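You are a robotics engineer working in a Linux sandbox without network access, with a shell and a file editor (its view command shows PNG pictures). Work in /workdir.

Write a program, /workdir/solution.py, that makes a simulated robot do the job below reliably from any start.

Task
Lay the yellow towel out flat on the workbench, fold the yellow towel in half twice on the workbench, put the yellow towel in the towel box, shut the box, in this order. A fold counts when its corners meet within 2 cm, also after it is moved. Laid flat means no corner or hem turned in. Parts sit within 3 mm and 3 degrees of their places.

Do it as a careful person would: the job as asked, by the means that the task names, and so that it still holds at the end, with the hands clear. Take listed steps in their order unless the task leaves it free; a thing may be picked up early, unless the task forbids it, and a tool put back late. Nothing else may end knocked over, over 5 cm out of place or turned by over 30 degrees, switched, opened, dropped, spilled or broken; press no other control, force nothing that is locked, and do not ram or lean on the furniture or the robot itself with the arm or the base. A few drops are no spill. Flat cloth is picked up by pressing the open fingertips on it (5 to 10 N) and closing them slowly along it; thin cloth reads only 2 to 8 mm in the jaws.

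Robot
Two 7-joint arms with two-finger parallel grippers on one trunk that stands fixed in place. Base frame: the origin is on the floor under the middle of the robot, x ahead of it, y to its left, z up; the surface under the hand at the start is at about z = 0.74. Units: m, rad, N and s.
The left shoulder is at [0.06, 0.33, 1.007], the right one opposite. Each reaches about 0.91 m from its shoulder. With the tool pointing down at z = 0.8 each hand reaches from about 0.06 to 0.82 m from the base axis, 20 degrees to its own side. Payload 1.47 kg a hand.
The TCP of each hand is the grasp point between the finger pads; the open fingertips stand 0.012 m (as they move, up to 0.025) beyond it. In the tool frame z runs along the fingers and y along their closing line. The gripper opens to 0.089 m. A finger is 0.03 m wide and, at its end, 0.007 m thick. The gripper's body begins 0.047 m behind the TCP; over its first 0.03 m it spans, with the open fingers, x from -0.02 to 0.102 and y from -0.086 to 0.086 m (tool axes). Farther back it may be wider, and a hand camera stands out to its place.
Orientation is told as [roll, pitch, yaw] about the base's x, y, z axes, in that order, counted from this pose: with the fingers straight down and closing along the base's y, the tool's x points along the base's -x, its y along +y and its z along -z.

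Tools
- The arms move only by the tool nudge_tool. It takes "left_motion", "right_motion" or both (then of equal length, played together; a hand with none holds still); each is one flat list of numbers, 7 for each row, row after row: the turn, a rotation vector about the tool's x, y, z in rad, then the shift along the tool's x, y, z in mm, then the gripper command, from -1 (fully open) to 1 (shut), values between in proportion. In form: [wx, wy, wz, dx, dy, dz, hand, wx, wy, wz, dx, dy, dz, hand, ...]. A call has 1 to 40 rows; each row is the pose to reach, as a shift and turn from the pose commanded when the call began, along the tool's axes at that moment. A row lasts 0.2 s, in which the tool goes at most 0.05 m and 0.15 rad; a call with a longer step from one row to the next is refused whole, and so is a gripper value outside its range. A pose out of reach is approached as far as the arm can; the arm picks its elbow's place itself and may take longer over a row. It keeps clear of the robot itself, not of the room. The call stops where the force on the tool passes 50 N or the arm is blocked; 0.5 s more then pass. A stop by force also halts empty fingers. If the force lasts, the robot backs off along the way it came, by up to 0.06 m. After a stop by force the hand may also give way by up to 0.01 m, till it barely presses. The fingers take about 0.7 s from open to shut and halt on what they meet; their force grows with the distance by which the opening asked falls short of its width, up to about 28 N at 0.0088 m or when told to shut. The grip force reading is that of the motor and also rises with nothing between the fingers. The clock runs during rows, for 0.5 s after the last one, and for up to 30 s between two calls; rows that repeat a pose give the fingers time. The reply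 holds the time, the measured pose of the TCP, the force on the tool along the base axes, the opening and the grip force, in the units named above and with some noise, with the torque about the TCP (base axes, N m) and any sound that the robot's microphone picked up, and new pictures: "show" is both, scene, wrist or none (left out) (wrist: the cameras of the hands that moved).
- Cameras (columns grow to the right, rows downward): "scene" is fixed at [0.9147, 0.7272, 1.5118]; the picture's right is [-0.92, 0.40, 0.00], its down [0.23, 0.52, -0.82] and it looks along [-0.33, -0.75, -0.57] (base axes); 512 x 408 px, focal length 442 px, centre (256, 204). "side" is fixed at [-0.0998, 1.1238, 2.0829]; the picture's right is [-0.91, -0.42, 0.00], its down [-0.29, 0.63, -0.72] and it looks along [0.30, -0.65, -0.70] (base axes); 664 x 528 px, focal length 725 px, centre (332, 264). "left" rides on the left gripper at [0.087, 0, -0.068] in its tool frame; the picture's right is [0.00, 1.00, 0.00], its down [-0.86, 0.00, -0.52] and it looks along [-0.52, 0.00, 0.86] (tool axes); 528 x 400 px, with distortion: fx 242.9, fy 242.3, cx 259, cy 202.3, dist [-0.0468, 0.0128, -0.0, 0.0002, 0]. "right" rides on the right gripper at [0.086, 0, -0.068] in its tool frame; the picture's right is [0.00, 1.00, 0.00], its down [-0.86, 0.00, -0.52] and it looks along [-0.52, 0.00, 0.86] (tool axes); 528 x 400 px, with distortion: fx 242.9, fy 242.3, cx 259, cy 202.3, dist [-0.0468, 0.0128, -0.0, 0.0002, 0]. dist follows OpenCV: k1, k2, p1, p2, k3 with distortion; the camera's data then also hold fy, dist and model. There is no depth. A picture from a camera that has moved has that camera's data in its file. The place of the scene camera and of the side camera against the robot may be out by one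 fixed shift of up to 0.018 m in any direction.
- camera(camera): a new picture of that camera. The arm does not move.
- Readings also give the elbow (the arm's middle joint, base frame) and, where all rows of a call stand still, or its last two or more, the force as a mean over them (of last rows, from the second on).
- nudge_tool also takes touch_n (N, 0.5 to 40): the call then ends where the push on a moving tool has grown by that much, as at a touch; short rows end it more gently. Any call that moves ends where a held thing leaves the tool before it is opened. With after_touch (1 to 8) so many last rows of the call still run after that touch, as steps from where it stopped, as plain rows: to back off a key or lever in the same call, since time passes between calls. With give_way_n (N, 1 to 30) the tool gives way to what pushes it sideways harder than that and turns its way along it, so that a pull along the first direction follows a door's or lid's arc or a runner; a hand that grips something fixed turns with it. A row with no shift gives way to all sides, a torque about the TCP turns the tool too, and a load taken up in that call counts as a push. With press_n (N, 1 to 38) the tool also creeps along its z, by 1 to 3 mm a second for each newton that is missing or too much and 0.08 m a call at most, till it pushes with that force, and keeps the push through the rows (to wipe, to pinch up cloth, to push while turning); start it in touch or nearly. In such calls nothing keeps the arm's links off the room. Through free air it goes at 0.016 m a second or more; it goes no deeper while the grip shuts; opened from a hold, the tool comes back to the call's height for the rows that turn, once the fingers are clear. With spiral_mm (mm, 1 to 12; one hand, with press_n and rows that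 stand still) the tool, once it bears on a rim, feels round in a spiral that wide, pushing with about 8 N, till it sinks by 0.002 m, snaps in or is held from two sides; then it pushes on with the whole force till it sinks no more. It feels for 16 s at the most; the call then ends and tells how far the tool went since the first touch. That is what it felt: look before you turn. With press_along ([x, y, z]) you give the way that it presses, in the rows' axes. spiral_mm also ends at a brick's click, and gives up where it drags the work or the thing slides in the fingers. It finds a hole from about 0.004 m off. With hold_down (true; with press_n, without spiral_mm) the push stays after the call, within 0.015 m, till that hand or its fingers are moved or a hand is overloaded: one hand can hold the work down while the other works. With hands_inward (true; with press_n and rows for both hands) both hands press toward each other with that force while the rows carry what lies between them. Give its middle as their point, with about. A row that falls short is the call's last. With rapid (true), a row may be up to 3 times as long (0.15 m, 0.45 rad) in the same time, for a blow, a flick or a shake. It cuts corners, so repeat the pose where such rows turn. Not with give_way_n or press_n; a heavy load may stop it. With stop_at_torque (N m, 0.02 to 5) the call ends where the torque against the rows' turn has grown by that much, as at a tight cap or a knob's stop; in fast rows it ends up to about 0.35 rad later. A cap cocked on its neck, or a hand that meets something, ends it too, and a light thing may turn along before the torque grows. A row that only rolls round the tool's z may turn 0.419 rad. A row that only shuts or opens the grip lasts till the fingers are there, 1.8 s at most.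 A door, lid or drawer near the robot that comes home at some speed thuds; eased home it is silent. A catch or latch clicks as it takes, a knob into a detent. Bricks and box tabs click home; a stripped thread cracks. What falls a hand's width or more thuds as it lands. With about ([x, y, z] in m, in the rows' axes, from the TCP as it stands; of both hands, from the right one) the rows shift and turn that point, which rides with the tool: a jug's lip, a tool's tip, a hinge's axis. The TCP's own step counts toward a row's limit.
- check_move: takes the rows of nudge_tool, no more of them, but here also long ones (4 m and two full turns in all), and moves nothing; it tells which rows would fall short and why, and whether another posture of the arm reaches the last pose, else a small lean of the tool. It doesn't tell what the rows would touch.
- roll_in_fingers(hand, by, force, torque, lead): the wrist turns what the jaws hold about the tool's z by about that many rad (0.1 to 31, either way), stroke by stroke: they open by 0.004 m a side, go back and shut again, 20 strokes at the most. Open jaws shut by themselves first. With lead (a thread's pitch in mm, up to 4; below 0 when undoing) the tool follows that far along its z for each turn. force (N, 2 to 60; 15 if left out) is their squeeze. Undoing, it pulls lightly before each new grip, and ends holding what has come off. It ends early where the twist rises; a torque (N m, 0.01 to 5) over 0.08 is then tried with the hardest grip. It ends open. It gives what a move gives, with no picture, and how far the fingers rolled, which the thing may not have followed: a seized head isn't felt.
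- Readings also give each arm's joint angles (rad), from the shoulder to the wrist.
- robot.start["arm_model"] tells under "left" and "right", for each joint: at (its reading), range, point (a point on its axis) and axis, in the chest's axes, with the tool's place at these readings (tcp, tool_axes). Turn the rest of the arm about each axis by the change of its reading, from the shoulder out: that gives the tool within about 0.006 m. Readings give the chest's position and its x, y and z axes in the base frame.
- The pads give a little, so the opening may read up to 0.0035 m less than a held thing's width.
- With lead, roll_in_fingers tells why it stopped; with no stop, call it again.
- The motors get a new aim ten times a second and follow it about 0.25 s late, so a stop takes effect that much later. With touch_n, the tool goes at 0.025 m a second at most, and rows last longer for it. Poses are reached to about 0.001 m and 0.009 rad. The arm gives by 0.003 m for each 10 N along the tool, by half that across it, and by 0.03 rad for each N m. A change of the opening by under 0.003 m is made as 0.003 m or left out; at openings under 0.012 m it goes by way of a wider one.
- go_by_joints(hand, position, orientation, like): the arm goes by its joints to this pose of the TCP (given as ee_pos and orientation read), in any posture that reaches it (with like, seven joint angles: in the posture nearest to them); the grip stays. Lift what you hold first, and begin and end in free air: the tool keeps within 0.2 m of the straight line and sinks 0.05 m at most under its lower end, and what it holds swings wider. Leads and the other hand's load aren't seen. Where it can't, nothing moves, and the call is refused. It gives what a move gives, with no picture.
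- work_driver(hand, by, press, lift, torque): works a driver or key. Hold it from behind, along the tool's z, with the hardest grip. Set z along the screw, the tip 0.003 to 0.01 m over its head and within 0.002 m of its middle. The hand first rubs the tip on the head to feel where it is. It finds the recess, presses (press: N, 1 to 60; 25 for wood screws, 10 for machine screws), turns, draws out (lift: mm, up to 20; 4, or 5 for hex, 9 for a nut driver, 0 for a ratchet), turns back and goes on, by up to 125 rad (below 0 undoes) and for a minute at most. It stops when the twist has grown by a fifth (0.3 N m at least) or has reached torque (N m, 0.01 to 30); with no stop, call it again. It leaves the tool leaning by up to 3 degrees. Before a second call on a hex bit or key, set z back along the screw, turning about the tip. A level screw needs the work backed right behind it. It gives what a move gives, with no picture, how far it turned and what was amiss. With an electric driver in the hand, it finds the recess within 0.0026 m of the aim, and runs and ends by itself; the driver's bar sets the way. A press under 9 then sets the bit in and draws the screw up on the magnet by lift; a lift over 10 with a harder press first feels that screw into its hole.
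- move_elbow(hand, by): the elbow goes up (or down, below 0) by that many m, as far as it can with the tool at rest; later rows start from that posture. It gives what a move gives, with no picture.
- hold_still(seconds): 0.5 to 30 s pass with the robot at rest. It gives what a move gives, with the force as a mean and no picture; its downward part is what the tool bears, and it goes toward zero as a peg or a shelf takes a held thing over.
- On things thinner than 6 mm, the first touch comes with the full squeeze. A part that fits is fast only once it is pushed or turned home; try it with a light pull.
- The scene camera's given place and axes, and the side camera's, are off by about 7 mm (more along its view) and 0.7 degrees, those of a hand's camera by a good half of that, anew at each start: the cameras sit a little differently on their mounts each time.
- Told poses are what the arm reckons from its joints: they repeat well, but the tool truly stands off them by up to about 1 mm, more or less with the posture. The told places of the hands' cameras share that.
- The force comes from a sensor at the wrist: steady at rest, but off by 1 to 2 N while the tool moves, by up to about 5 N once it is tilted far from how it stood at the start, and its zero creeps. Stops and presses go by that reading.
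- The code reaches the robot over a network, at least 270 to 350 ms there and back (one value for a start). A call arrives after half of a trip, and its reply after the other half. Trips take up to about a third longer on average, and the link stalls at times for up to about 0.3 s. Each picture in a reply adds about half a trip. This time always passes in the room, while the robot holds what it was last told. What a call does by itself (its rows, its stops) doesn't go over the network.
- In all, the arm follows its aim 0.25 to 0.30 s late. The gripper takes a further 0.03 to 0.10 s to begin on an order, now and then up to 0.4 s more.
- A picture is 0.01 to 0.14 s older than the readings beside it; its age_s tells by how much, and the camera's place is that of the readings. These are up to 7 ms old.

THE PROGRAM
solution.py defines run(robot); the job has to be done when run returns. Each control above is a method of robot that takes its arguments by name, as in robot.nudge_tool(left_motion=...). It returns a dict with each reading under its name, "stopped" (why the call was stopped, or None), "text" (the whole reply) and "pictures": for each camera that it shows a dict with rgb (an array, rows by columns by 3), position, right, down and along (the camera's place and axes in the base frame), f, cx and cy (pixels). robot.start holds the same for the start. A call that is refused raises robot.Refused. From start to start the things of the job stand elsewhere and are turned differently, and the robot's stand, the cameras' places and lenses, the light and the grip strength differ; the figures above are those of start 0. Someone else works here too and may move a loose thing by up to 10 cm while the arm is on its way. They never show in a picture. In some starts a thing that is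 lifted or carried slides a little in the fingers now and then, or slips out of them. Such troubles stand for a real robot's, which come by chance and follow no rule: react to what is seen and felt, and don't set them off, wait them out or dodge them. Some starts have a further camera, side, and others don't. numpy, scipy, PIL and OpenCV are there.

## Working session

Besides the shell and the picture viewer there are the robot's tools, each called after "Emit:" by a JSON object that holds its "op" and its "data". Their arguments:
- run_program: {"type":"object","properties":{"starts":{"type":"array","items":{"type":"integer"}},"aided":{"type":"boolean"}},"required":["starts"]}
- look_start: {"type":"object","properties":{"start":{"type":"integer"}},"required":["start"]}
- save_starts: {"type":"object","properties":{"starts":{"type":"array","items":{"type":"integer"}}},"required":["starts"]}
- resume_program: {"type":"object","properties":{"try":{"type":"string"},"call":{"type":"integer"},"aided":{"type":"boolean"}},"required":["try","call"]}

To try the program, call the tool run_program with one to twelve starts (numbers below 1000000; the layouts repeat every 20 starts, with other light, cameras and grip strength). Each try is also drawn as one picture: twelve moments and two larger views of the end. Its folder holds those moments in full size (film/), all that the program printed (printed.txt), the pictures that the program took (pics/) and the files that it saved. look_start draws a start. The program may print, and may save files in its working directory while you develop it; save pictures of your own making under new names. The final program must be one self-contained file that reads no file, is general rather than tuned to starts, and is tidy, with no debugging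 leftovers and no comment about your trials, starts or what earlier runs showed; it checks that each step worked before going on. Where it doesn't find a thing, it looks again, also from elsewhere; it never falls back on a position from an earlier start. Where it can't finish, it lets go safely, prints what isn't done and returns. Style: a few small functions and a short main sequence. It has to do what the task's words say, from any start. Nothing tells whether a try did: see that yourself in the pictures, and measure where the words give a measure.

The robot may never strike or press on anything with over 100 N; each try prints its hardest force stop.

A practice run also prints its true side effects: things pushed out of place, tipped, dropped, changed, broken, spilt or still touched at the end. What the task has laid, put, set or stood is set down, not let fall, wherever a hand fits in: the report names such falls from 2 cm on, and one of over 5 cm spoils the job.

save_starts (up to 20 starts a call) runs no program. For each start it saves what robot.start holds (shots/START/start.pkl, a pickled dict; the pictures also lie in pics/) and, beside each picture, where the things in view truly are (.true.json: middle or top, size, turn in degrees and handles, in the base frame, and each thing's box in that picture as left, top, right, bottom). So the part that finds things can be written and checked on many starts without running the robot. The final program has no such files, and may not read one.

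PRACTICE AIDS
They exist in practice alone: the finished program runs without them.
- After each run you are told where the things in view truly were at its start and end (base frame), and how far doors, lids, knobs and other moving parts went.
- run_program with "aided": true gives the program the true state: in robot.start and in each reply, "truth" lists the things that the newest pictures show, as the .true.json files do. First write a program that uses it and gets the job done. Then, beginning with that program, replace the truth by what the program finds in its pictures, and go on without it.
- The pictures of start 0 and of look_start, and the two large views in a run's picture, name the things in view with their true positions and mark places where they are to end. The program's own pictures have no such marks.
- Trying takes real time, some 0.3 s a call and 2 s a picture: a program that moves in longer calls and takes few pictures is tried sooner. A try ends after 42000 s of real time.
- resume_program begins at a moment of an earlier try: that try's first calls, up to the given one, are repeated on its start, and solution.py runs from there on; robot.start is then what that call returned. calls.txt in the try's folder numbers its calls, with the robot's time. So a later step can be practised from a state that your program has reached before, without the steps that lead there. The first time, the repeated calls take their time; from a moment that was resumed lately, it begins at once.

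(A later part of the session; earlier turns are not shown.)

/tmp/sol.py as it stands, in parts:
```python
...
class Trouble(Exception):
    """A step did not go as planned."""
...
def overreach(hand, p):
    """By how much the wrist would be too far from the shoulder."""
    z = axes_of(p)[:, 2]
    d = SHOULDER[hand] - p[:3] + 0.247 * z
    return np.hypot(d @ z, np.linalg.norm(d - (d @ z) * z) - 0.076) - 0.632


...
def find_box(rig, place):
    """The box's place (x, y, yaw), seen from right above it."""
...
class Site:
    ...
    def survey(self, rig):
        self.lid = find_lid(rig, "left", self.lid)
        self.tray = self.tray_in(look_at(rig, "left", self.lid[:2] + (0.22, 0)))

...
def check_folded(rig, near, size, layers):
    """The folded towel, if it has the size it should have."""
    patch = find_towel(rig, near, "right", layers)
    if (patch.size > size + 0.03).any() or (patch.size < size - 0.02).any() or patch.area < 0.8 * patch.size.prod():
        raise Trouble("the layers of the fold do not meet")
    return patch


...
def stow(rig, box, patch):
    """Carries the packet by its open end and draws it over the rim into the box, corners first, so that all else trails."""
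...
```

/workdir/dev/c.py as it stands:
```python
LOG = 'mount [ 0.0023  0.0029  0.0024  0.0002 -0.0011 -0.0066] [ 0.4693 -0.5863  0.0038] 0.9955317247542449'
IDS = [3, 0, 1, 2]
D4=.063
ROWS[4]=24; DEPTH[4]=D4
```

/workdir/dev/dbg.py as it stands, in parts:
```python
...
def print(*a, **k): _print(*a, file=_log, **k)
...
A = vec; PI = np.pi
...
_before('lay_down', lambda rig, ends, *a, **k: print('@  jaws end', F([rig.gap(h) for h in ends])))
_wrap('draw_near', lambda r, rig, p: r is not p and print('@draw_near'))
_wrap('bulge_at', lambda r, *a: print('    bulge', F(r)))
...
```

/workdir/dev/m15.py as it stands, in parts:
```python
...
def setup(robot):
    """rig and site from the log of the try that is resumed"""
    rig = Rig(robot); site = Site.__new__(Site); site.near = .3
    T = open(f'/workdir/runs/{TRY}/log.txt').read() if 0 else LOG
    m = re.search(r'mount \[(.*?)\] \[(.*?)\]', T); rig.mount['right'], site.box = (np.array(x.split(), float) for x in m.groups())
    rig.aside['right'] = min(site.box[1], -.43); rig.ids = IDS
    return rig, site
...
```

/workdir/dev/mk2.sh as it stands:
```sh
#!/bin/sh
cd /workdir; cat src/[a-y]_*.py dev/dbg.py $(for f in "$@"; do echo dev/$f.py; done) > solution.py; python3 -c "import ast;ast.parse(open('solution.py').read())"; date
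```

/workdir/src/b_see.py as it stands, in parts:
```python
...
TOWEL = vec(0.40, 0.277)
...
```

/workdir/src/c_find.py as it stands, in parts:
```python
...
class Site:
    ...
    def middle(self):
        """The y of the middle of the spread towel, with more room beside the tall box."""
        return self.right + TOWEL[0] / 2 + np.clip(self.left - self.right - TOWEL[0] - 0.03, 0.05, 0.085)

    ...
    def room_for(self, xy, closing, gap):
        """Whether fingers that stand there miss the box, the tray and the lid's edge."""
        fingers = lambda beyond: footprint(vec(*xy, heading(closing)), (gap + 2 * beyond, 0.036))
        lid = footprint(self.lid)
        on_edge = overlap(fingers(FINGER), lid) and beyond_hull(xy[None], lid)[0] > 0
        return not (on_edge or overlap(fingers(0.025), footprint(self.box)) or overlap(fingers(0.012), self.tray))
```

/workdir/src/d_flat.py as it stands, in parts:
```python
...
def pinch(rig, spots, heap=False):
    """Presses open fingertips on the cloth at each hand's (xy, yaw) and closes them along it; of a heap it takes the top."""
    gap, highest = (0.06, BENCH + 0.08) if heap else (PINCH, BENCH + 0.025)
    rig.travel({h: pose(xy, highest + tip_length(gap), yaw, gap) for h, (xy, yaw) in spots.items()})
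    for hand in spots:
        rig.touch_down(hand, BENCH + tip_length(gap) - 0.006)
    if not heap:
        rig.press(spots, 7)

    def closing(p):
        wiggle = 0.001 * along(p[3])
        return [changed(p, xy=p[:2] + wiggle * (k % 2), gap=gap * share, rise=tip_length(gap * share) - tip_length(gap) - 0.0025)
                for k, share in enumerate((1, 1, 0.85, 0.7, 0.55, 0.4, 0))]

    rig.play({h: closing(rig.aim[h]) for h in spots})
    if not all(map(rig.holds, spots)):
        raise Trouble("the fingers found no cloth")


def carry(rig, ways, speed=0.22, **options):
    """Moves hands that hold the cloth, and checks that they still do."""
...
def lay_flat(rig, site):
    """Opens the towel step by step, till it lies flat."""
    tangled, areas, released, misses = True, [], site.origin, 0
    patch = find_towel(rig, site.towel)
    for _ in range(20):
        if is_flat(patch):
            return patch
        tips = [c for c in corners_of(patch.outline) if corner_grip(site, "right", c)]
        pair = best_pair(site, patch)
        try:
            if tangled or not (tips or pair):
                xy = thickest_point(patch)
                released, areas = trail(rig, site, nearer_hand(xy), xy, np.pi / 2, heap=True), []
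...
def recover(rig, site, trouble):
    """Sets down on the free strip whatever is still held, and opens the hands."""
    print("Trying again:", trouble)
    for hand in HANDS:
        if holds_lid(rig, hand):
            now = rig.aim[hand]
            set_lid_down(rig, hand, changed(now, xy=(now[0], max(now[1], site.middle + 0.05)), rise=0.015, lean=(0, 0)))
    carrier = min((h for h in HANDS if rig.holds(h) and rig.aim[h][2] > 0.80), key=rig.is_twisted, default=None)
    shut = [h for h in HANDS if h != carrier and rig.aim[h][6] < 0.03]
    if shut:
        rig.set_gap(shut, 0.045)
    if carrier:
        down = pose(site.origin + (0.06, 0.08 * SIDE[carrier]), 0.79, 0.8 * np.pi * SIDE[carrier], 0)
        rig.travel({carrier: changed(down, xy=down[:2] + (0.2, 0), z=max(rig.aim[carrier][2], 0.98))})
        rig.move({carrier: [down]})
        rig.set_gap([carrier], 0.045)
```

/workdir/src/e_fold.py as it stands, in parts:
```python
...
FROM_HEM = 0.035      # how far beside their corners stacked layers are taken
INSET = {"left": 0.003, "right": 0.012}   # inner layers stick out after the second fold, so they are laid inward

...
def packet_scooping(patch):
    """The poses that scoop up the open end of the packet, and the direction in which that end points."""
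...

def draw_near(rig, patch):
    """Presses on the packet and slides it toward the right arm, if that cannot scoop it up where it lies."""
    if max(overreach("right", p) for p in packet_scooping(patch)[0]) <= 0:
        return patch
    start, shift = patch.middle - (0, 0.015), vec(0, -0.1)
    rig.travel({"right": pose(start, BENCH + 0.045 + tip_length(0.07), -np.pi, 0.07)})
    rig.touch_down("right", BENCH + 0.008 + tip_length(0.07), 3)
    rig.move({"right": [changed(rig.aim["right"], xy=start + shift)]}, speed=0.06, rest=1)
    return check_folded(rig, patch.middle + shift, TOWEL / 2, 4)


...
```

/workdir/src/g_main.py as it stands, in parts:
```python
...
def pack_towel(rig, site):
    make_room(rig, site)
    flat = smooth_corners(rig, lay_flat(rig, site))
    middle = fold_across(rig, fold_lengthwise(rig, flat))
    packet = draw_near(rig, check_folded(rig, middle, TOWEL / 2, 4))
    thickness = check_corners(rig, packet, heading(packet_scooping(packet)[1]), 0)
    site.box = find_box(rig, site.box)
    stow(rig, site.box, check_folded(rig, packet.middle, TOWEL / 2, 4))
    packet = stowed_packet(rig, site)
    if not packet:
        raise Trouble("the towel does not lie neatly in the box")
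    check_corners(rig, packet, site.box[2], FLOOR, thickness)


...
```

```bash
cd /workdir && python3 dev/cyc.py 079; echo; python3 dev/cyc.py 078
```

```text
81 58,69 n12 sh-1,8 j8,8>4,7 F1 -6,-14|7,18 j9>8 F2 -6,-12|-5,-6|-3,-8 13 p15.6(27) p14.4(5) p13.6(7) OK ~13 j19>14 BOX -16,-3|-17,0|-11,2 17 p14.9(33) p14.0(11) p10.5(-3) NO END 15 
81 55,69 n8 sh-7,1 j5,6>5,5 F1 -2,4|10,14 j10>8 F2 -2,5|-2,0|-11,-6 14 p16.0(27) p14.5(5) p14.4(1) OK ~13 j17>13 BOX -6,11|-5,8|-17,4 17 p15.5(26) p13.1(4) p11.8(-6) NO END 15 !?the lid does not sit as it should BOX -6,11|-5,8|-15,3 15 !s SHUT {centre:0.418,-0.536,0.805,yaw:-90.0,tilt:0}0.417,-0.535,0.767t1256.3 
86 55,69 n7 sh0,7 j4,5>4,5 F1 3,-11|5,6 j10>9 F2 5,-10|-2,7|-1,0 18 p15.6(21) p12.9(-1) p14.8(9) NO ~21 j16>12 BOX 7,-8|-2,7|-1,4 17 p15.3(24) p14.0(2) p13.4(5) OK END 19 
86 55,69 n4 sh-14,-2 j5,5>5,5 F1 -2,-1|6,13 j8>8 F2 -2,0|-4,8|-7,-1 9 p15.7(30) p14.5(8) p15.2(6) OK ~8 j17>13 BOX -6,8|-1,10|-2,7 10 p15.7(28) p14.2(6) p13.8(6) OK END 11 
86 55,69 n7 sh2,10 j7,6>4,6 F1 -8,9|4,11 j9>8 F2 -6,8|-8,23|-6,17 24 p15.8(15) p12.3(-7) p14.7(9) NO ~25 j14 !L 
88 58,69 n4 sh-5,5 j4,5>4,5 F1 -2,-8|0,9 j8>8 F2 0,-5|0,3|6,-6 11 p15.6(32) p14.4(10) p13.6(5) OK ~10 j15>13 BOX 0,-3|-1,9|9,1 13 p15.6(28) p13.9(6) p12.9(1) NO END 13 
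88 58,69 n4 sh-7,7 j5,5>5,5 F1 -1,-3|-2,9 j12>12 F2 1,-3|-6,19|7,10 23 p14.7(16) p10.8(-6) p12.5(2) NO ~25 j19>14 BOX 3,-6|-7,17|5,10 25 p14.7(15) p10.4(-7) p11.8(0) NO END 28 
88 55,69 n9 sh-15,3 j4,6>4,6 F1 -3,2|3,16 j9>8 F2 -3,3|-2,19|-6,13 19 p14.3(20) p10.4(-2) p13.2(6) NO ~21 j14>13 BOX 141,69|-3,11 ? p11.2(-43) p9.9(-65) p9.7(-139) NO END ? SHUT {centre:0.417,-0.536,0.805,yaw:90.0,tilt:0}0.417,-0.535,0.767t1185.2 
89 58,69 HTSSSsSHTSSSsSHTSsSSnSnHT?the towel does not come to lie flat
89 55,69 n8s sh10,20 j6,7>6,3 F1 9,-4|2,10 j10>9 F2 13,-4|8,7|15,-14 22 p14.3(18) p11.2(-4) p12.7(-1) NO ~21 j17>12 BOX 18,0|7,11|17,-8 21 p15.3(18) p13.0(-4) p12.4(-3) NO END 22 SHUT {centre:0.417,-0.535,0.805,yaw:90.0,tilt:0}0.417,-0.535,0.767t1135.2 
92 58,69 n12s sh-3,15 j7,5>4,5 F1 11,-14|3,14 j10>8 F2 11,-10|8,0|8,-7 15 p14.6(28) p13.7(6) p12.4(3) OK ~14 j15>12 BOX 7,-2|4,3|10,0 10 p14.2(35) p14.3(13) p13.0(3) OK END 11 
92 55,69 n6 sh-13,-5 j5,4>5,4 F1 1,2|10,7 !W 
92 58,69 HTSnSnSnHTSSSH
94 55,69 n3 sh1,12 j7,7>4,7 F1 0,-13|-2,12 j8>8 F2 -2,-10|-1,9|13,-9 23 p13.4(21) p11.1(-1) p11.7(0) NO ~21 j16>13 BOX -4,-2|1,11|16,-2 20 p14.2(25) p11.9(3) p9.0(-6) NO END 27 
94 58,69 n6 sh-16,-6 j8,6>3,5 F1 0,-9|-5,3 j8>7 F2 -1,-7|8,-5|8,-14 16 p13.9(25) p12.8(3) p12.2(6) OK ~18 j14 !L 
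94 58,69 n8 sh4,12 j5,7>5,7 F1 -2,-7|0,5 j11>11 F2 0,-7|-8,15|2,-3 23 p13.2(16) p9.8(-6) p12.2(7) NO ~24 j14 !L 
95 55,69 k
95 55,69 n3 sh-13,-1 j5,5>5,5 F1 3,2|7,10 j9>8 F2 2,3|-2,3|-10,1 12 p15.1(31) p14.7(9) p13.9(3) OK ~9 j17>13 BOX -4,12|-8,13|-16,12 20 p15.4(25) p14.4(3) p14.2(-1) OK END 20 
95 55,69 n4s sh-6,4 j4,7>4,4 F1 1,-7|-1,11 j9>8 F2 2,-5|1,7|6,-2 12 p15.8(28) p14.5(6) p13.3(3) OK ~12 j16>13 BOX 2,1|-1,12|10,7 12 p15.5(26) p14.7(4) p13.4(2) OK END 15 
95 55,69 n17sss sh3,14 
98 58,69 n7s sh5,11 j4,4>4,4 F1 3,-6|-2,19 j10>8 F2 3,-5|-10,-6|0,-22 22 p15.1(17) p12.1(-5) p12.3(1) NO ~21 j18>14 BOX 3,-2|-10,-3|0,-16 16 p15.0(23) p14.0(1) p12.3(0) NO END 18 
98 58,69 n11s sh10,19 j6,4>4,4 F1 -4,-7|5,13 j13>13 F2 -4,-6|-10,7|-2,0 14 p15.2(26) p13.3(4) p13.0(6) OK ~14 j17>13 BOX -10,-2|-13,11|-3,5 17 p15.3(25) p13.7(3) p12.3(1) NO END 18 SHUT {centre:0.468,-0.586,0.805,yaw:90.0,tilt:0}0.467,-0.585,0.767t1054.5 
99 58,69 n6s sh-16,-5 j6,5>6,5 F1 -4,4|8,17 j8>7 F2 -5,5|2,0|-4,-10 15 p15.7(24) p14.2(2) p14.6(6) OK ~14 j18>13 BOX -14,22|-12,24|-23,24 33 p15.6(14) p13.9(-8) p12.5(-8) NO END 28 
99 55,69 n5 sh-9,2 j6,6>6,5 F1 -2,-3|8,20 j8>8 F2 -2,-3|6,11|2,-8 19 p15.2(15) p9.2(-7) p13.1(6) NO ~17 j17>14 BOX -7,-3|-5,7|0,-13 21 p15.4(14) p10.8(-8) p13.2(6) NO END 21 
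99 58,69 HTnTSSSSSSSsHTnT
102 58,69 n4 sh-6,6 j7,6>7,6 F1 -2,-1|1,11 j9>9 F2 -1,2|6,12|2,1 13 p15.2(29) p13.9(7) p14.0(6) OK ~14 j18>13 BOX -4,10|4,10|-2,7 11 p15.3(29) p14.2(7) p13.9(4) OK END 12 
102 55,69 HTSSSHSSSSSHSSSsSSSSH?the towel does not come to lie flat
109 55,69 n5 sh-6,-4 j7,10>6,10 F1 -2,2|20,27 !W 
109 55,69 n12s sh-17,-3 j6,7>6,6 F1 -4,2|2,19 j9>8 F2 -4,4|5,17|1,-4 21 p14.1(14) p7.8(-8) p12.8(5) NO ~18 j31 !L 
109 58,69 n5 sh-18,-6 j5,7>6,7 F1 -3,1|4,15 j8>8 F2 -3,2|-2,2|-3,-3 5 p14.8(32) p13.9(10) p14.1(7) OK ~5 j39 !L 
110 55,69 n7 sh1,11 j3,4>3,4 F1 1,-6|3,12 j9>8 F2 0,-6|-2,5|-2,-10 15 p15.2(25) p14.5(3) p14.9(9) OK ~14 j16>14 BOX -1,-2|0,7|-2,0 9 p16.0(29) p14.6(7) p14.1(9) OK END 9 
110 55,69 n8s sh-3,12 j7,7>6,6 F1 -2,-6|2,12 j13>9 F2 0,-4|-9,15|-6,1 21 p15.0(20) p13.0(-2) p14.1(5) OK ~21 j17>13 BOX 0,-4|-7,11|0,-1 17 p15.5(23) p13.0(1) p14.0(6) NO END 16 
110 55,69 HTSSSHnHnHnHSS

80 57,65,5 n10s sh-8,5 j8,7>6,8 F1 1,-6|6,13 j9>8 F2 1,-5|-5,-3|-1,-14 14 p16.5(24) p15.3(2) p16.1(6) OK ~10 j15>13 BOX -3,7|-9,6|-2,0 11 p16.5(27) p14.6(5) p15.2(4) OK END 11 
80 63,65,9 n5 sh-4,14 j4,4>4,4 F1 -2,1|9,12 j10>8 F2 1,5|-2,0|-2,-7 12 p16.4(27) p15.3(5) p15.9(8) OK ~10 j16>13 BOX -1,14|-4,13|-2,7 14 p16.4(20) p15.0(-2) p14.9(8) OK END 15 
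80 63,65,9 n4 sh-6,3 j7,7>6,5 F1 4,3|14,13 j8>7 F2 4,4|8,-1|-5,-20 26 p15.7(15) p12.1(-7) p14.7(-4) NO ~24 j16>13 BOX -2,12|0,10|-5,-9 21 p16.4(15) p11.7(-7) p14.3(1) NO END 20 SHUT {centre:0.469,-0.586,0.805,yaw:90.0,tilt:0}0.468,-0.585,0.767t1248.7 
89 63,65,9 n8 sh-8,6 j6,6>6,4 F1 -2,0|9,11 j10>9 F2 0,0|4,-4|0,-13 13 p15.0(22) p14.2(0) p14.5(11) OK ~11 j15>13 BOX -2,12|-2,11|-7,5 12 p14.9(25) p14.3(3) p14.3(8) OK END 13 
89 63,65,9 n12 sh9,16 j6,6>6,6 F1 -2,1|0,11 j10>10 F2 -2,0|0,-8|11,-31 34 p15.1(8) p10.7(-14) p12.4(2) NO ~31 j17>14 BOX -3,-3|-4,-6|11,-26 28 p15.4(14) p11.0(-8) p10.0(-1) NO END 29 SHUT {centre:0.417,-0.533,0.805,yaw:90.0,tilt:0}0.417,-0.535,0.767t1073.0 
92 63,65,9 n4 sh-6,10 j6,6>6,6 F1 -3,-5|-1,11 j12>11 F2 -2,-4|-9,-3|-3,-33 33 p12.9(3) p10.3(-19) p12.6(6) NO ~32 j17>12 BOX 1,-2|-8,-2|1,-29 29 p13.9(8) p11.0(-14) p12.6(5) NO END 28 
92 57,70,9 n5 sh-9,6 j7,7>3,6 F1 -5,-3|2,15 j8>8 F2 -6,-3|-1,-4|4,-16 16 p14.5(23) p13.2(1) p12.2(4) OK ~20 j16>13 BOX -6,12|0,11|10,4 18 p14.3(27) p13.7(5) p11.3(-3) NO END 20 
92 57,65,9 n8 sh-12,3 j6,5>5,5 F1 0,-4|3,12 j8>8 F2 0,-2|0,-8|2,-21 21 p14.3(18) p12.8(-4) p13.1(10) OK ~19 j14 !L 
93 57,70,5 n13 sh-17,-8 j6,4>6,4 F1 0,1|0,3 j8>8 F2 1,2|-1,9|-1,-3 12 p14.7(29) p14.4(7) p14.9(13) OK ~11 j17>14 BOX -6,8|-6,11|-8,7 13 p15.4(28) p14.2(6) p14.6(6) OK END 14 
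93 57,65,5 n5 sh0,7 j7,13>7,13 F1 -1,-4|-4,7 j9>8 F2 0,-5|-2,-7|3,-26 26 p14.8(14) p13.2(-8) p13.9(10) OK ~25 j16>13 BOX 7,-6|2,-9|12,-24 27 p14.9(16) p10.6(-6) p12.2(1) NO END 26 SHUT {centre:0.417,-0.536,0.805,yaw:-90.0,tilt:0}0.417,-0.535,0.767t1048.3 
95 63,65,9 k
95 63,70,9 n5 sh5,17 j5,4>4,3 F1 -2,-4|1,13 j10>9 F2 -2,-4|-4,-14|0,-28 28 p15.4(9) p8.4(-13) p13.7(8) NO ~26 j16>13 BOX -5,7|-6,-6|-1,-21 28 p15.1(7) p8.2(-15) p13.9(9) NO END 27 
95 63,70,9 n4 sh-11,-1 j5,5>5,5 F1 1,-1|0,11 j12>11 F2 1,-1|-1,2|8,-8 13 p15.0(29) p14.8(7) p14.3(5) OK ~13 j26>13 BOX 6,-6|9,-6|18,-6 19 p16.5(37) p14.9(15) p13.4(-4) NO END 23 
95 63,65,9 n5s sh8,14 j4,5>4,5 F1 5,-3|-2,7 j13>12 F2 6,-3|-3,-6|6,-36 36 p15.2(4) p11.6(-18) p13.0(5) NO ~36 j16>14 BOX 9,0|-1,-1|11,-37 39 p14.9(1) p11.2(-21) p11.2(2) NO END 39 BOX 9,0|-1,-2|12,-37 39 SHUT {centre:0.517,-0.485,0.805,yaw:90.0,tilt:0}0.517,-0.485,0.767t1122.9 
97 57,70,9 n7s sh-5,-2 j6,6>6,6 F1 1,-9|1,16 j10>8 F2 3,-8|0,-17|0,-21 21 p14.8(15) p9.2(-7) p14.2(10) NO ~20 j18>13 BOX 1,-5|-8,-17|-8,-18 20 p15.2(17) p8.6(-5) p13.8(6) NO END 20 
97 57,70,5 n4 sh2,5 j6,6>6,3 F1 -5,-7|-2,11 j9>9 F2 -4,-8|-10,-2|-3,-14 14 p15.6(24) p14.1(2) p14.1(5) OK ~13 j18>12 BOX -5,-6|-15,7|-6,-2 17 p15.4(24) p14.0(2) p12.7(1) NO END 16 
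97 57,70,5 n7s sh2,8 j6,5>6,5 F1 -1,3|3,10 j10>9 F2 -1,2|0,-2|0,-14 16 p15.0(23) p14.8(1) p14.7(12) OK ~14 j18>14 BOX -2,-1|0,-3|11,-12 17 p15.8(27) p15.4(5) p13.6(1) OK END 17 !s !k SHUT {centre:0.468,-0.636,0.805,yaw:90.0,tilt:0}0.467,-0.635,0.767t1289.4 
98 57,65,9 n4 sh-11,1 j4,7>4,6 F1 0,-5|22,28 !W 
98 57,65,9 n5 sh-5,3 j4,6>4,6 F1 -1,2|5,19 j9>8 F2 -3,3|1,7|-2,-17 24 p16.2(11) p10.2(-11) p13.5(10) NO ~24 j13 !L 
98 63,70,9 n6s sh0,15 j4,5>4,5 F1 -10,-18|2,10 j10>9 F2 -10,-16|-1,-14|0,-28 28 p13.6(7) p5.3(-15) p10.9(0) NO ~24 j16>13 BOX -14,-15|-4,-15|-2,-23 23 p15.1(15) p7.2(-7) p11.6(0) NO END 23 
98 57,70,5 n4 sh-15,-4 j7,5>7,5 F1 0,1|3,10 j10>8 F2 0,1|-1,-9|-10,-16 20 p14.7(17) p11.0(-5) p13.3(4) NO ~18 j17>14 BOX -4,10|-9,-2|-17,-4 19 p15.5(19) p9.0(-3) p12.2(-2) NO END 17 SHUT {centre:0.469,-0.586,0.805,yaw:90.0,tilt:0}0.468,-0.585,0.767t1316.7 
99 63,65,9 n4 sh-20,-11 j9,7>4,4 F1 -5,3|-4,19 j11>11 F2 -6,4|-8,-5|-2,4 11 p15.8(29) p15.3(7) p13.5(5) OK ~10 j16>13 BOX -6,5|-12,0|-10,8 13 p15.1(29) p14.2(7) p13.1(3) NO END 12 
99 63,65,5 HTnTSSSSSHTSSSnSHTSSnSnSn?the towel does not come to lie flat
99 63,65,5 HTSSSS
103 63,70,9 k
103 57,70,5 n4 sh-15,-1 j5,7>5,7 F1 2,0|1,6 j9>9 F2 2,1|-1,6|1,-10 16 p15.4(22) p15.0(0) p14.6(11) OK ~15 j17>12 BOX -5,10|-7,14|-5,-1 16 p15.5(23) p12.3(1) p13.5(9) NO END 15 
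103 63,65,9 n4 sh-22,-9 j6,5>5,5 F1 -3,0|4,13 j12>11 F2 -3,2|1,0|0,-2 5 p15.5(35) p14.8(13) p14.8(9) OK ~5 j18>14 BOX -6,6|-3,7|-5,7 9 p15.2(30) p13.6(8) p14.5(5) OK END 12 
103 63,65,9 n6 sh0,9 j6,6>6,6 F1 0,-6|0,10 j12>10 F2 0,-6|-12,-11|1,-34 34 p15.1(5) p11.4(-17) p13.4(2) NO ~33 j14>13 BOX 2,0|-14,-4|-1,-21 21 p15.1(15) p11.5(-7) p12.6(-1) NO END 23 SHUT {centre:0.468,-0.535,0.805,yaw:90.0,tilt:0}0.467,-0.535,0.767t1139.2 
105 63,70,9 n4 sh-7,-1 j5,8>5,4 F1 0,-3|-3,4 j12>9 F2 0,-2|0,-5|6,-24 25 p13.6(11) p9.9(-11) p12.4(13) NO ~23 j18>16 BOX -3,30|0,29|6,11 30 p16.5(9) p11.4(-13) p14.5(6) NO END 30 
105 63,70,5 n4 sh0,11 j4,5>3,3 F1 6,-6|-1,12 j9>9 F2 7,-6|-9,1|3,-12 18 p14.3(28) p13.1(6) p11.5(-4) NO ~18 j14>12 BOX 8,2|-6,15|7,2 19 p14.4(24) p12.4(2) p12.0(1) OK END 18 
105 63,65,9 n6 sh5,13 j6,10>6,9 F1 -5,-6|-5,15 j10>9 F2 -5,-4|-11,-14|4,-31 31 p13.4(9) p10.1(-13) p11.5(0) NO ~30 j15>13 BOX -7,-1|-17,-7|1,-25 25 p14.1(6) p9.8(-16) p9.2(-5) NO END 25 !k BOX -7,0|-17,-6|2,-23 25 SHUT {centre:0.467,-0.437,0.805,yaw:-90.0,tilt:0}0.467,-0.436,0.767t1168.1 
106 63,70,5 n4 sh-7,-4 j7,7>5,3 F1 0,-6|-9,16 j8>7 F2 -1,-6|-25,1|4,-19 35 p14.0(21) p9.8(-1) p9.8(-18) NO ~38 j15>12 BOX 0,0|-23,6|13,-9 39 p14.7(23) p10.0(1) p8.8(-24) NO END 41 
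106 57,70,9 n5 sh1,11 j6,6>6,7 F1 -3,-5|3,10 j11>8 F2 -2,-2|-4,-1|-1,-7 7 p15.2(30) p14.4(8) p13.9(8) OK ~7 j16>13 BOX -4,2|-2,2|4,3 8 p14.5(36) p14.8(14) p13.4(4) OK END 10 
106 57,65,5 n6s sh-5,2 j5,4>5,4 F1 2,4|21,7 !W 
106 57,70,5 n4 sh-7,12 j8,5>7,5 F1 0,4|4,8 j9>8 F2 1,5|-1,8|-5,-2 11 p15.2(29) p14.1(7) p14.4(8) OK ~11 j16>13 BOX -4,12|-6,16|-12,6 17 p15.0(22) p13.3(0) p14.3(4) OK END 19 SHUT {centre:0.469,-0.486,0.805,yaw:-90.0,tilt:0}0.467,-0.485,0.767t1288.8 
111 63,65,9 n6 sh-9,-5 j10,5>4,5 F1 -1,-9|6,11 j8>8 F2 0,-8|1,-15|-3,-24 24 p15.6(14) p9.3(-8) p14.1(7) NO ~20 j17>13 BOX -2,-6|-1,-16|-4,-18 18 p16.6(19) p9.0(-3) p13.7(7) NO END 18 
111 57,65,5 n4 sh1,11 j4,5>4,5 F1 5,-10|4,12 j11>10 F2 1,-5|0,-11|2,-18 18 p15.4(20) p10.2(-2) p14.2(7) NO ~15 j15>12 BOX 1,1|-2,-2|2,-7 8 p15.5(24) p14.4(2) p14.6(8) OK END 9 
111 63,65,5 n9 sh-18,-6 j5,8>5,7 F1 -1,-1|7,15 j8>8 F2 -1,1|7,-6|-8,-13 17 p14.3(24) p13.6(2) p14.3(-3) OK ~12 j18>12 BOX -4,12|4,5|2,-1 14 p15.9(24) p13.2(2) p13.0(0) NO END 15 BOX -4,13|5,7|5,1 15 !s !s SHUT {centre:0.419,-0.436,0.805,yaw:-90.0,tilt:0}0.417,-0.435,0.767t1372.0 
```

```bash
cd /workdir && cat dev/reg4.py; cat dev/m13.py dev/m15.py dev/ctx.py; ls runs/079_start109; grep -n "site\|@cycle\|Trying\|jaws" runs/079_start109/log.txt | head -60
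```

```text
import glob,re,sys,numpy as np
np.set_printoptions(precision=2,suppress=True,linewidth=200)
R=[]
for run in sys.argv[1:]:
  for f in sorted(glob.glob(f'/workdir/runs/{run}_*/log.txt')):
    for c in open(f).read().split('@cycle')[1:]:
        p=eval(c.split('\n')[0])
        il,ir,d2,short={'063':lambda:(p[1],p[2],50,-6),'065':lambda:(p[1],p[2],50,0),'069':lambda:(1,12,p[3],0),'078':lambda:(3,12,p[0],p[2]),'079':lambda:(3,12,p[0],0)}.get(run,lambda:(p[2],p[3],p[0],0))()
        m=re.search(r'@fold1 +A2 (\S+) B2-B1 (\S+)',c)
        if not m: continue
        fl=re.findall(r'@flat shear (\S+) z (\S+)',c)[-1]; sh,z=eval(fl[0]),eval(fl[1])
        a,b=c.split('== fold_lengthwise'); C=np.array(eval(re.findall(r'true (\[\[\S+)',a)[-1]))*1000; C=C[[np.argmax(C[:,:2]@w) for w in ((-1,1),(-1,-1),(1,-1),(1,1))]]
        Q=np.array(eval(re.findall(r'quad (\S+)',b)[0]))*1000; e=C[:,:2]-Q
        tips=np.array([eval(x) for x in re.findall(r'(\([-0-9.,]+\))f',re.findall(r'seen .*',a)[-1])])*1000; T=np.array([tips[np.linalg.norm(tips-q,axis=1).argmin()] for q in Q])-Q
        m2=re.search(r'@fold2 +A2 (\S+) B2 (\S+) B1 (\S+)',c); j=re.findall(r'@  jaws (\[.*\])',c)
        R.append(dict(run=run,il=il,ir=ir,d2=d2,short=short,shl=sh[0],shr=sh[1],zl=z[0],zr=z[1],el=e[0,1]-e[3,1],er=e[1,1]-e[2,1],tl=T[0,1]-T[3,1],tr=T[1,1]-T[2,1],lx=eval(m[1])[0],ly=eval(m[1])[1],rx=eval(m[2])[0],ry=eval(m[2])[1],jl=eval(j[0])[0],jr=eval(j[0])[1],
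          **(dict(j2=eval(j[1])[0],a2=eval(m2[1])[1],b2=eval(m2[2])[1],b1=eval(m2[3])[1],a2x=eval(m2[1])[0],b2x=eval(m2[2])[0],b1x=eval(m2[3])[0]) if m2 else {})))
def fit(y,xs,cond=lambda r:True):
    D=[r for r in R if cond(r)]; X=np.array([[eval(x,{},r) for x in xs] for r in D],float); Y=np.array([eval(y,{},r) for r in D],float)
    A=np.column_stack([X-X.mean(0),np.ones(len(X))]); b=np.linalg.lstsq(A,Y,rcond=None)[0]; s=(Y-A@b).std(); se=s*np.sqrt(np.diag(np.linalg.pinv(A.T@A)))
    print(f'{y}: n={len(Y)} mean {Y.mean():.1f} sd {Y.std():.1f} -> {s:.1f} |',*[f'{x}[{m:.1f}] {v:+.2f}±{e:.2f}' for x,m,v,e in zip(xs,X.mean(0),b,se)])
ok=lambda r: abs(r['rx'])<16 and abs(r['lx'])<16
fit('ly',['il','ir','shl','zl','el'],ok); fit('ly',['il','ir','shl-el','tl'],ok)
fit('ry',['il','ir','shr','zr','er'],ok); fit('ry',['il','ir','shr-er','tr'],ok)
fit('lx',['zl'],ok); fit('rx',['zr','shr'],ok)
ok2=lambda r: 'b2' in r and 54<r['d2']<60
fit('b2-b1',['ry','d2','j2','short'],ok2); fit('(b2+b1)/2',['ry','ly','d2','j2','short'],ok2)
fit('b2x',['rx','shr','ly'],ok2); fit('b1x',['rx','shr','ly'],ok2)
def run(robot):
    rig, site = setup(robot); site.lid = A(.425, .177, PI / 2); site.tray = np.zeros((0, 2), np.float32); lf = lay_flat
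    for n in 'make_room smooth_corners lay_flat fold_lengthwise'.split(): globals()[n] = lambda *a: None
    globals()['fold_across'] = lambda *a: rig.look('right').patches('towel', BENCH + 4 * LAYER)[0].middle
    pack_towel(rig, site); find_box(rig, site.box); site.towel = site.box[:2]
    globals()["LATE"] = 300
    try: lf(rig, site)
    except Late: pass
import glob, re
def setup(robot):
    """rig and site from the log of the try that is resumed"""
    rig = Rig(robot); site = Site.__new__(Site); site.near = .3
    T = open(f'/workdir/runs/{TRY}/log.txt').read() if 0 else LOG
    m = re.search(r'mount \[(.*?)\] \[(.*?)\]', T); rig.mount['right'], site.box = (np.array(x.split(), float) for x in m.groups())
    rig.aside['right'] = min(site.box[1], -.43); rig.ids = IDS
    return rig, site
def run(robot):
    rig, site = setup(robot)
    DEPTH[4] = D4
    p = rig.look('right').patches('towel', BENCH + 4 * LAYER)[0]; corners(rig, 'fold2')
    stow(rig, site.box, p); find_box(rig, site.box)
"""ctx.py TRY CYCLE -> prints LOG/IDS constants for a resume driver"""
import sys,re,numpy as np
T=open(f'/workdir/runs/{sys.argv[1]}/log.txt').read()
c=[c for c in T.split('@cycle') if '== fold_lengthwise' in c][int(sys.argv[2])]
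C=np.array(eval(re.findall(r'true (\[\[\S+)',c.split('== fold_lengthwise')[0])[-1]))
print('LOG =',repr(re.findall('mount.*',T)[-1])); print('IDS =',[int(np.argmax(C[:,:2]@w)) for w in ((-1,1),(-1,-1),(1,-1),(1,1))])
for a in sys.argv[3:]: print(a)
calls.txt
film
film.png
log.txt
pics
printed.txt
solution.py
6:@cycle [55,69]
7:    site 0.3 -0.439106 0.07020476 -0.15979526519775392
66:@  jaws [7,10]
68:@  jaws end [6,10]
77:Trying again: the hems of the first fold do not meet
78:@cycle [55,69]
79:    site 0.3 -0.439106 0.07020476 -0.15979526519775392
153:Trying again: stopped in row 4 (right hand): the held thing left the tool; the commanded pose is now the measured one
201:@  jaws [6,7]
203:@  jaws end [6,6]
213:@  jaws [9]
215:@  jaws end [8]
239:@  jaws [31]
244:Trying again: a layer of the packet slipped from the fingers
245:@cycle [58,69]
246:    site 0.3 -0.43904302 0.07020476 -0.15979523539543153
259:    site 0.3 -0.44313577 0.01950783 -0.19313576817512512
309:@  jaws [5,7]
311:@  jaws end [6,7]
321:@  jaws [8]
323:@  jaws end [8]
347:@  jaws [39]
352:Trying again: a layer of the packet slipped from the fingers
```

```bash
cd /workdir && cp -r src src_bak_ctx12 && python3 - <<'E'
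import re
def sub(f,a,b):
    s=open(f).read(); assert s.count(a)==1,(f,a); open(f,'w').write(s.replace(a,b))
sub('src/e_fold.py','''def draw_near(rig, patch):
    """Presses on the packet and slides it toward the right arm, if that cannot scoop it up where it lies."""
    if max(overreach("right", p) for p in packet_scooping(patch)[0]) <= 0:
        return patch
''','''def can_scoop(site, patch):
    way, across = packet_scooping(patch)
    return max(overreach("right", p) for p in way) <= 0 and site.room_for(way[0][:2], across, way[0][6] + 0.03)


def draw_near(rig, site, patch):
    """Presses on the packet and slides it toward the right arm, if that cannot scoop it up where it lies."""
    if can_scoop(site, patch):
        return patch
''')
sub('src/e_fold.py','''        raise Trouble("the fingers found no cloth")
    return {h: changed''','''        raise Trouble("the fingers found no cloth")
    if max(map(rig.gap, ways)) > 0.024:
        raise Trouble("the fingers caught more than the cloth")
    return {h: changed''')
sub('src/e_fold.py','{"left": 0.003, "right": 0.012}','{"left": 0.001, "right": 0.012}')
sub('src/g_main.py','draw_near(rig, check','draw_near(rig, site, check')
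sub('src/g_main.py','for _ in range(20):','for _ in range(30):')
sub('src/c_find.py','TOWEL[0] - 0.03, 0.05, 0.085','TOWEL[0] - 0.04, 0.05, 0.085')
sub('src/d_flat.py','rig.aim[h][2] > 0.80)','rig.aim[h][2] > 0.81)')
sub('dev/dbg.py',"lambda r, rig, p: r is not p","lambda r, rig, site, p: r is not p")
E
sed -n 225,262p runs/079_start109/log.txt | cut -c1-260; grep -c . runs/079_start109/calls.txt; grep -l draw_near runs/0[67]*/log.txt; for s in runs/079_* runs/078_*; do echo $s $(grep -m1 "site" $s/log.txt); done
```

```text
@  probe bench 14.1 reach [18,23,35,14]
    press [-2] [np.float64(4.6)]
@  probe bench 7.8 reach [-4,1,13,-8]
    press [-2] [np.float64(4.9)]
@  probe bench 12.8 reach [9,5,14,10]
@  meet False
    box [ 0.4172 -0.5348  0.0063] true {'centre': [0.417, -0.535, 0.767], 'yaw': -90.0, 'tilt': 0}
[towel] t=740.7 wall=1586 elb=-0.45
    seen a=0.252 size=[0.2151 0.1408] mid=[ 0.5136 -0.0377] clear=1.00 (0.582,0.064)f1.1c2@1 (0.463,0.071)f3.2c1@110 (0.443,0.035)f6.4c1@129 (0.445,-0.133)f1.3c0@223 (0.577,-0.146)f1.1c3@192
    true [[0.576,0.047,0.743],[0.571,0.052,0.745],[0.581,0.064,0.75],[0.579,0.046,0.767]] top 0.786 open 0.28 REL [[-5,5,2],[5,17,7],[3,-1,24]] MAX 18
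@fold2  A2 [-5,5,2] B2 [5,17,7] B1 [3,-1,24] MAX 18 zA1 0 top 40 t=741
@  size [215,141] fill 0.922
== stow
    quad [[0.45,0.068],[0.442,-0.135],[0.581,-0.147],[0.582,0.068]]
@  jaws [31]
[carried] t=752.7 wall=1627 elb=-0.45 | r [0.546,-0.081,0.979] w=0.0048 j=[0.6,0.2,-0.1,1.7,0.0,1.2,0.5]
[carried] t=756.6 wall=1639 elb=-0.45 | r [0.26,-0.437,0.991] w=0.0044 j=[0.0,-1.0,-0.4,2.7,-0.3,1.4,1.4]
[carried] t=761.1 wall=1656 elb=-0.45 | r [0.448,-0.569,0.8] w=0.0044 j=[0.2,0.3,-0.7,2.3,0.3,0.7,0.8]
[RECOVER] t=761.1 wall=1656 elb=-0.45 | l [0.383,0.619,1.019] w=0.0884 j=[0.0,-0.2,-0.7,2.0,-0.1,1.2,-0.6] | r [0.448,-0.569,0.8] w=0.0044 j=[0.2,0.3,-0.7,2.3,0.3,0.7,0.8]
Trying again: a layer of the packet slipped from the fingers
@cycle [58,69]
    site 0.3 -0.43904302 0.07020476 -0.15979523539543153
[towel] t=772.3 wall=1688 elb=-0.45
    seen a=0.259 size=[0.1934 0.1914] mid=[ 0.4183 -0.2917] clear=1.00 (0.485,-0.188)f0.7c2@27 (0.355,-0.209)f6.5c3@6 (0.316,-0.243)f1.1c3@57 (0.329,-0.377)f3.5c1@135 (0.493,-0.382)f2.9c0@108 (0.518,-0.345)f6.3c0@97
    true [[0.44,-0.288,0.743],[0.426,-0.283,0.742],[0.46,-0.198,0.743],[0.361,-0.208,0.756]] top 0.787 open 0.27 [15, 100, 92, 113, 92, 100]
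== trail right heap [ 0.44 -0.27] c0@16
[pinched] t=783.4 wall=1711 elb=-0.45 | r [0.439,-0.272,0.784] w=0.0139 j=[0.6,0.1,-0.5,2.6,0.1,0.5,-1.5]
[carried] t=788.1 wall=1733 elb=-0.45 | r [0.608,0.011,1.238] w=0.0133 j=[0.7,0.4,-0.2,0.9,0.1,1.4,-1.1]
[carried] t=793.0 wall=1756 elb=-0.45 | r [0.334,-0.3,0.791] w=0.0121 j=[0.5,-0.3,-0.5,2.9,-0.3,0.5,-1.3]
[towel] t=802.4 wall=1780 elb=-0.45
    seen a=0.237 size=[0.2305 0.1679] mid=[ 0.3349 -0.2867] clear=1.00 (0.434,-0.205)f1.3c1@2 (0.221,-0.238)f1.0c3@21 (0.399,-0.374)f1.3c0@134 (0.452,-0.251)f6.3c0@2
    true [[0.451,-0.25,0.743],[0.435,-0.207,0.743],[0.417,-0.237,0.752],[0.242,-0.24,0.782]] top 0.802 open 0.23 [46, 178, 36, 213, 37, 200]
    box [ 0.4214 -0.5391  0.008 ] true {'centre': [0.422, -0.539, 0.767], 'yaw': -90.0, 'tilt': 0}
    lid [0.34   0.1982 1.5492] true {'centre': [0.344, 0.198, 0.757], 'yaw': 0.0, 'tilt': 0}
    site 0.3 -0.44313577 0.01950783 -0.19313576817512512
[towel] t=819.1 wall=1792 elb=-0.45
    seen a=0.239 size=[0.2331 0.168 ] mid=[ 0.3334 -0.2862] clear=1.00 (0.435,-0.206)f1.7c1@1 (0.218,-0.236)f1.1c3@25 (0.398,-0.374)f1.4c0@135 (0.453,-0.251)f6.0c0@2
    true [[0.451,-0.25,0.743],[0.435,-0.207,0.743],[0.417,-0.237,0.752],[0.242,-0.24,0.782]] top 0.802 open 0.23 [46, 178, 36, 213, 37, 200]
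398
runs/061_start51/log.txt
runs/079_start102 site 0.3 -0.43979353 0.07791057 -0.15479352712631222
runs/079_start109 site 0.3 -0.439106 0.07020476 -0.15979526519775392
runs/079_start110 site 0.32999999999999985 -0.43939683 0.07641259 -0.1543968284130096
runs/079_start81 site 0.3 -0.43890622 0.064771056 -0.16522897362709046
runs/079_start86 site 0.3 -0.38848075 0.12950079 -0.10348075270652769
runs/079_start88 site 0.3 -0.43989086 0.07815846 -0.15489086151123044
runs/079_start89 site 0.3 -0.43988702 0.06879252 -0.16120750784873963
runs/079_start92 site 0.32999999999999985 -0.38850206 0.12804402 -0.1035020613670349
runs/079_start94 site 0.3 -0.48907563 0.032830775 -0.204075630903244
runs/079_start95 site 0.32999999999999985 -0.3888979 0.12893724 -0.10389789581298826
runs/079_start98 site 0.3 -0.48919144 0.02908054 -0.20419144272804257
runs/079_start99 site 0.3 -0.438912 0.070180535 -0.15981943488121034
runs/078_start103 site 0.3 -0.43959945 0.077578455 -0.15459945440292355
runs/078_start105 site 0.3 -0.34036285 0.17194165 -0.05805836200714112
runs/078_start106 site 0.3 -0.3897438 0.12531447 -0.10474380493164061
runs/078_start111 site 0.3 -0.34053424 0.17943947 -0.055534240007400495
runs/078_start80 site 0.3 -0.49087575 0.04706034 -0.20587575078010556
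runs/078_start89 site 0.3 -0.44024777 0.06888661 -0.1611133623123169
runs/078_start92 site 0.32999999999999985 -0.38849533 0.12750146 -0.10349532604217528
runs/078_start93 site 0.3 -0.43941778 0.07729675 -0.15441777944564816
runs/078_start95 site 0.32999999999999985 -0.38901514 0.12498916 -0.10501084804534913
runs/078_start97 site 0.3 -0.53945994 -0.03119941 -0.2611993956565857
runs/078_start98 site 0.3 -0.4891924 0.029791353 -0.20419239640235898
runs/078_start99 site 0.3 -0.43887037 0.06995271 -0.16004727363586427
```

View /workdir/runs/079_start109/film.png

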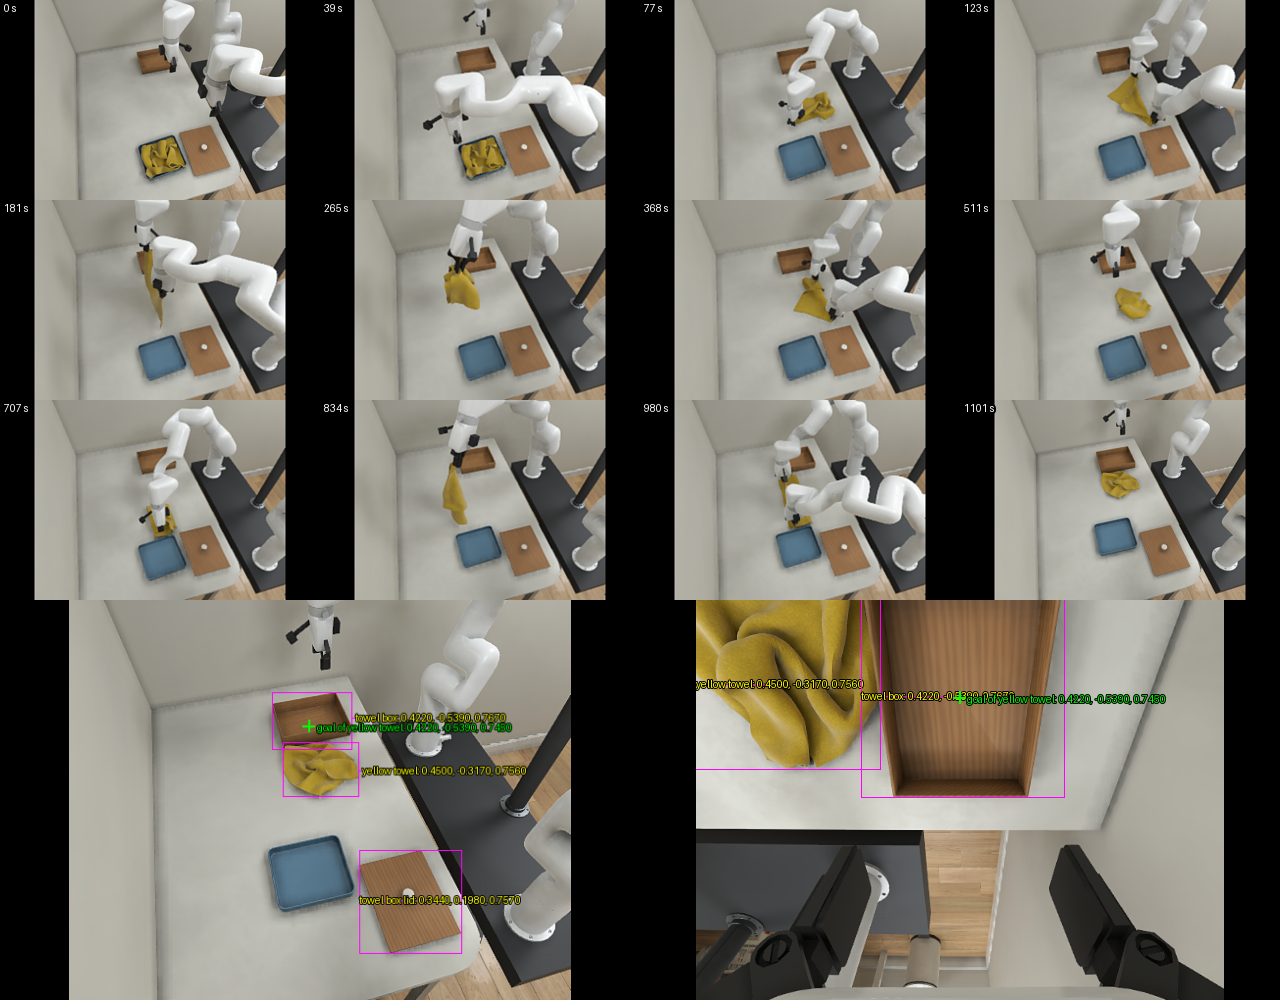

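```bash
cd /workdir && sed -i 's/way\[0\]\[6\] + 0.03)/way[0][6] + 0.02)/' src/e_fold.py && sed -n 212,224p runs/079_start109/log.txt | cut -c1-200; grep -B8 -A3 draw_near runs/061_start51/log.txt | cut -c1-200; awk '{ if ($0 ~ /7[01][0-9]\./) print }' runs/079_start109/calls.txt | cut -c1-120 | head -30
```

```text
    quad [[0.441,0.042],[0.44,-0.357],[0.578,-0.346],[0.579,0.053]]
@  jaws [9]
[carried] t=687.5 wall=1495 elb=-0.45 | r [0.545,-0.003,0.792] w=0.0077 j=[0.2,0.6,0.4,1.7,-0.3,0.8,0.8]
@  jaws end [8]
[carried] t=688.8 wall=1501 elb=-0.45 | r [0.544,-0.002,0.784] w=0.0077 j=[0.2,0.7,0.4,1.7,-0.3,0.8,0.8]
[towel] t=698.8 wall=1522 elb=-0.45
    seen a=0.250 size=[0.2161 0.1398] mid=[ 0.5128 -0.0374] clear=1.00 (0.581,0.065)f0.8c2@1 (0.462,0.072)f3.3c1@111 (0.443,0.035)f6.8c1@129 (0.444,-0.133)f1.4c3@220 (0.577,-0.147)f1.1c3@191
    true [[0.575,0.048,0.743],[0.571,0.052,0.747],[0.58,0.065,0.752],[0.576,0.044,0.77]] top 0.787 open 0.28 REL [[-4,4,4],[5,17,9],[1,-4,27]] MAX 21
@fold2  A2 [-4,4,4] B2 [5,17,9] B1 [1,-4,27] MAX 21 zA1 0 top 41 t=699
@  size [216,140] fill 0.918
    quad [[0.45,0.07],[0.441,-0.135],[0.581,-0.147],[0.58,0.067]]
    quad [[0.45,0.07],[0.441,-0.135],[0.581,-0.147],[0.58,0.067]]
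    press [-3] [np.float64(5.1)]
@fold2  A2 [3,-2,9] B2 [5,-1,15] B1 [1,-12,19] MAX 12 zA1 0 top 34 t=348
@  size [205,145] fill 0.918
    quad [[0.464,0.142],[0.447,-0.055],[0.589,-0.074],[0.604,0.125]]
[towel] t=358.6 wall=1399 elb=-0.36
    seen a=0.247 size=[0.2052 0.1448] mid=[ 0.5228 -0.0642] clear=1.00 (0.600,0.027)f0.7c2@1 (0.458,0.043)f0.9c0@137 (0.447,-0.152)f1.3c3@224 (0.584,-0.171)f0.8c3@187
    true [[0.595,0.028,0.743],[0.597,0.026,0.752],[0.599,0.027,0.758],[0.595,0.016,0.762]] top 0.78 open 0.27 REL [[2,-2,9],[4,-1,15],[0,-12,19]] MAX 12
@fold2  A2 [2,-2,9] B2 [4,-1,15] B1 [0,-12,19] MAX 12 zA1 0 top 34 t=359
@  size [205,145] fill 0.920
@draw_near
    quad [[0.462,0.043],[0.445,-0.154],[0.587,-0.174],[0.602,0.026]]
@  probe bench 13.9 reach [20,18,19,8]
@  probe bench 13.7 reach [13,15,17,14]
251 701.3 s nudge_tool
252 701.6 s camera
253 703.9 s nudge_tool
254 706.9 s nudge_tool
255 708.7 s nudge_tool
256 710.2 s nudge_tool
257 712.3 s nudge_tool
258 715.5 s nudge_tool
259 717.4 s nudge_tool
260 718.9 s nudge_tool
```

```bash
cd /workdir && python3 dev/ctx.py 079_start109 1 > dev/c.py && cat > dev/m16.py <<'E'
def run(robot):
    rig, site = setup(robot); site.lid = A(.344, .198, PI / 2); site.survey(rig); print(site.tray, site.left, site.middle)
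    packet = draw_near(rig, site, check_folded(rig, A(.51, -.04), TOWEL / 2, 4))
    print('can', can_scoop(site, packet))
    stow(rig, site.box, packet); find_box(rig, site.box)
E
dev/mk2.sh m15 m16 c; sed -n 249,251p runs/079_start109/calls.txt
```

```text
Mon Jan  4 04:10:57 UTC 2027
249 698.8 s nudge_tool
250 699.3 s camera
251 701.3 s nudge_tool
```

Emit:
{"op": "resume_program", "data": {"try": "079_start109", "call": 250, "aided": true}}

```text
start 109: the program ran to its end; ended at 761 s after 23 calls; force stops 0; side effects: none; picture: runs/080_start109/film.png
truly, at the start (base frame, m): yellow towel middle [0.571, 0.186, 0.762], its own corners [[0.602, 0.134, 0.76], [0.67, 0.261, 0.796], [0.468, 0.267, 0.776], [0.481, 0.088, 0.747]], 33% lying open; workbench top [0.597, -0.195, 0.74], turned -90.0 degrees; towel box top [0.417, -0.535, 0.745], turned -90.0 degrees; towel box lid middle [0.344, 0.198, 0.757], turned 0.0 degrees; drip tray middle [0.571, 0.183, 0.754], turned -86.0 degrees
truly, at the end (base frame, m): yellow towel middle [0.407, -0.534, 0.757], its own corners [[0.491, -0.608, 0.748], [0.497, -0.601, 0.749], [0.509, -0.603, 0.752], [0.491, -0.603, 0.773]], 27% lying open; workbench top [0.597, -0.195, 0.74], turned -90.0 degrees; towel box top [0.417, -0.535, 0.745], turned -90.0 degrees; towel box lid middle [0.344, 0.198, 0.757], turned 0.0 degrees; towel box middle [0.417, -0.535, 0.767], turned -90.0 degrees
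```

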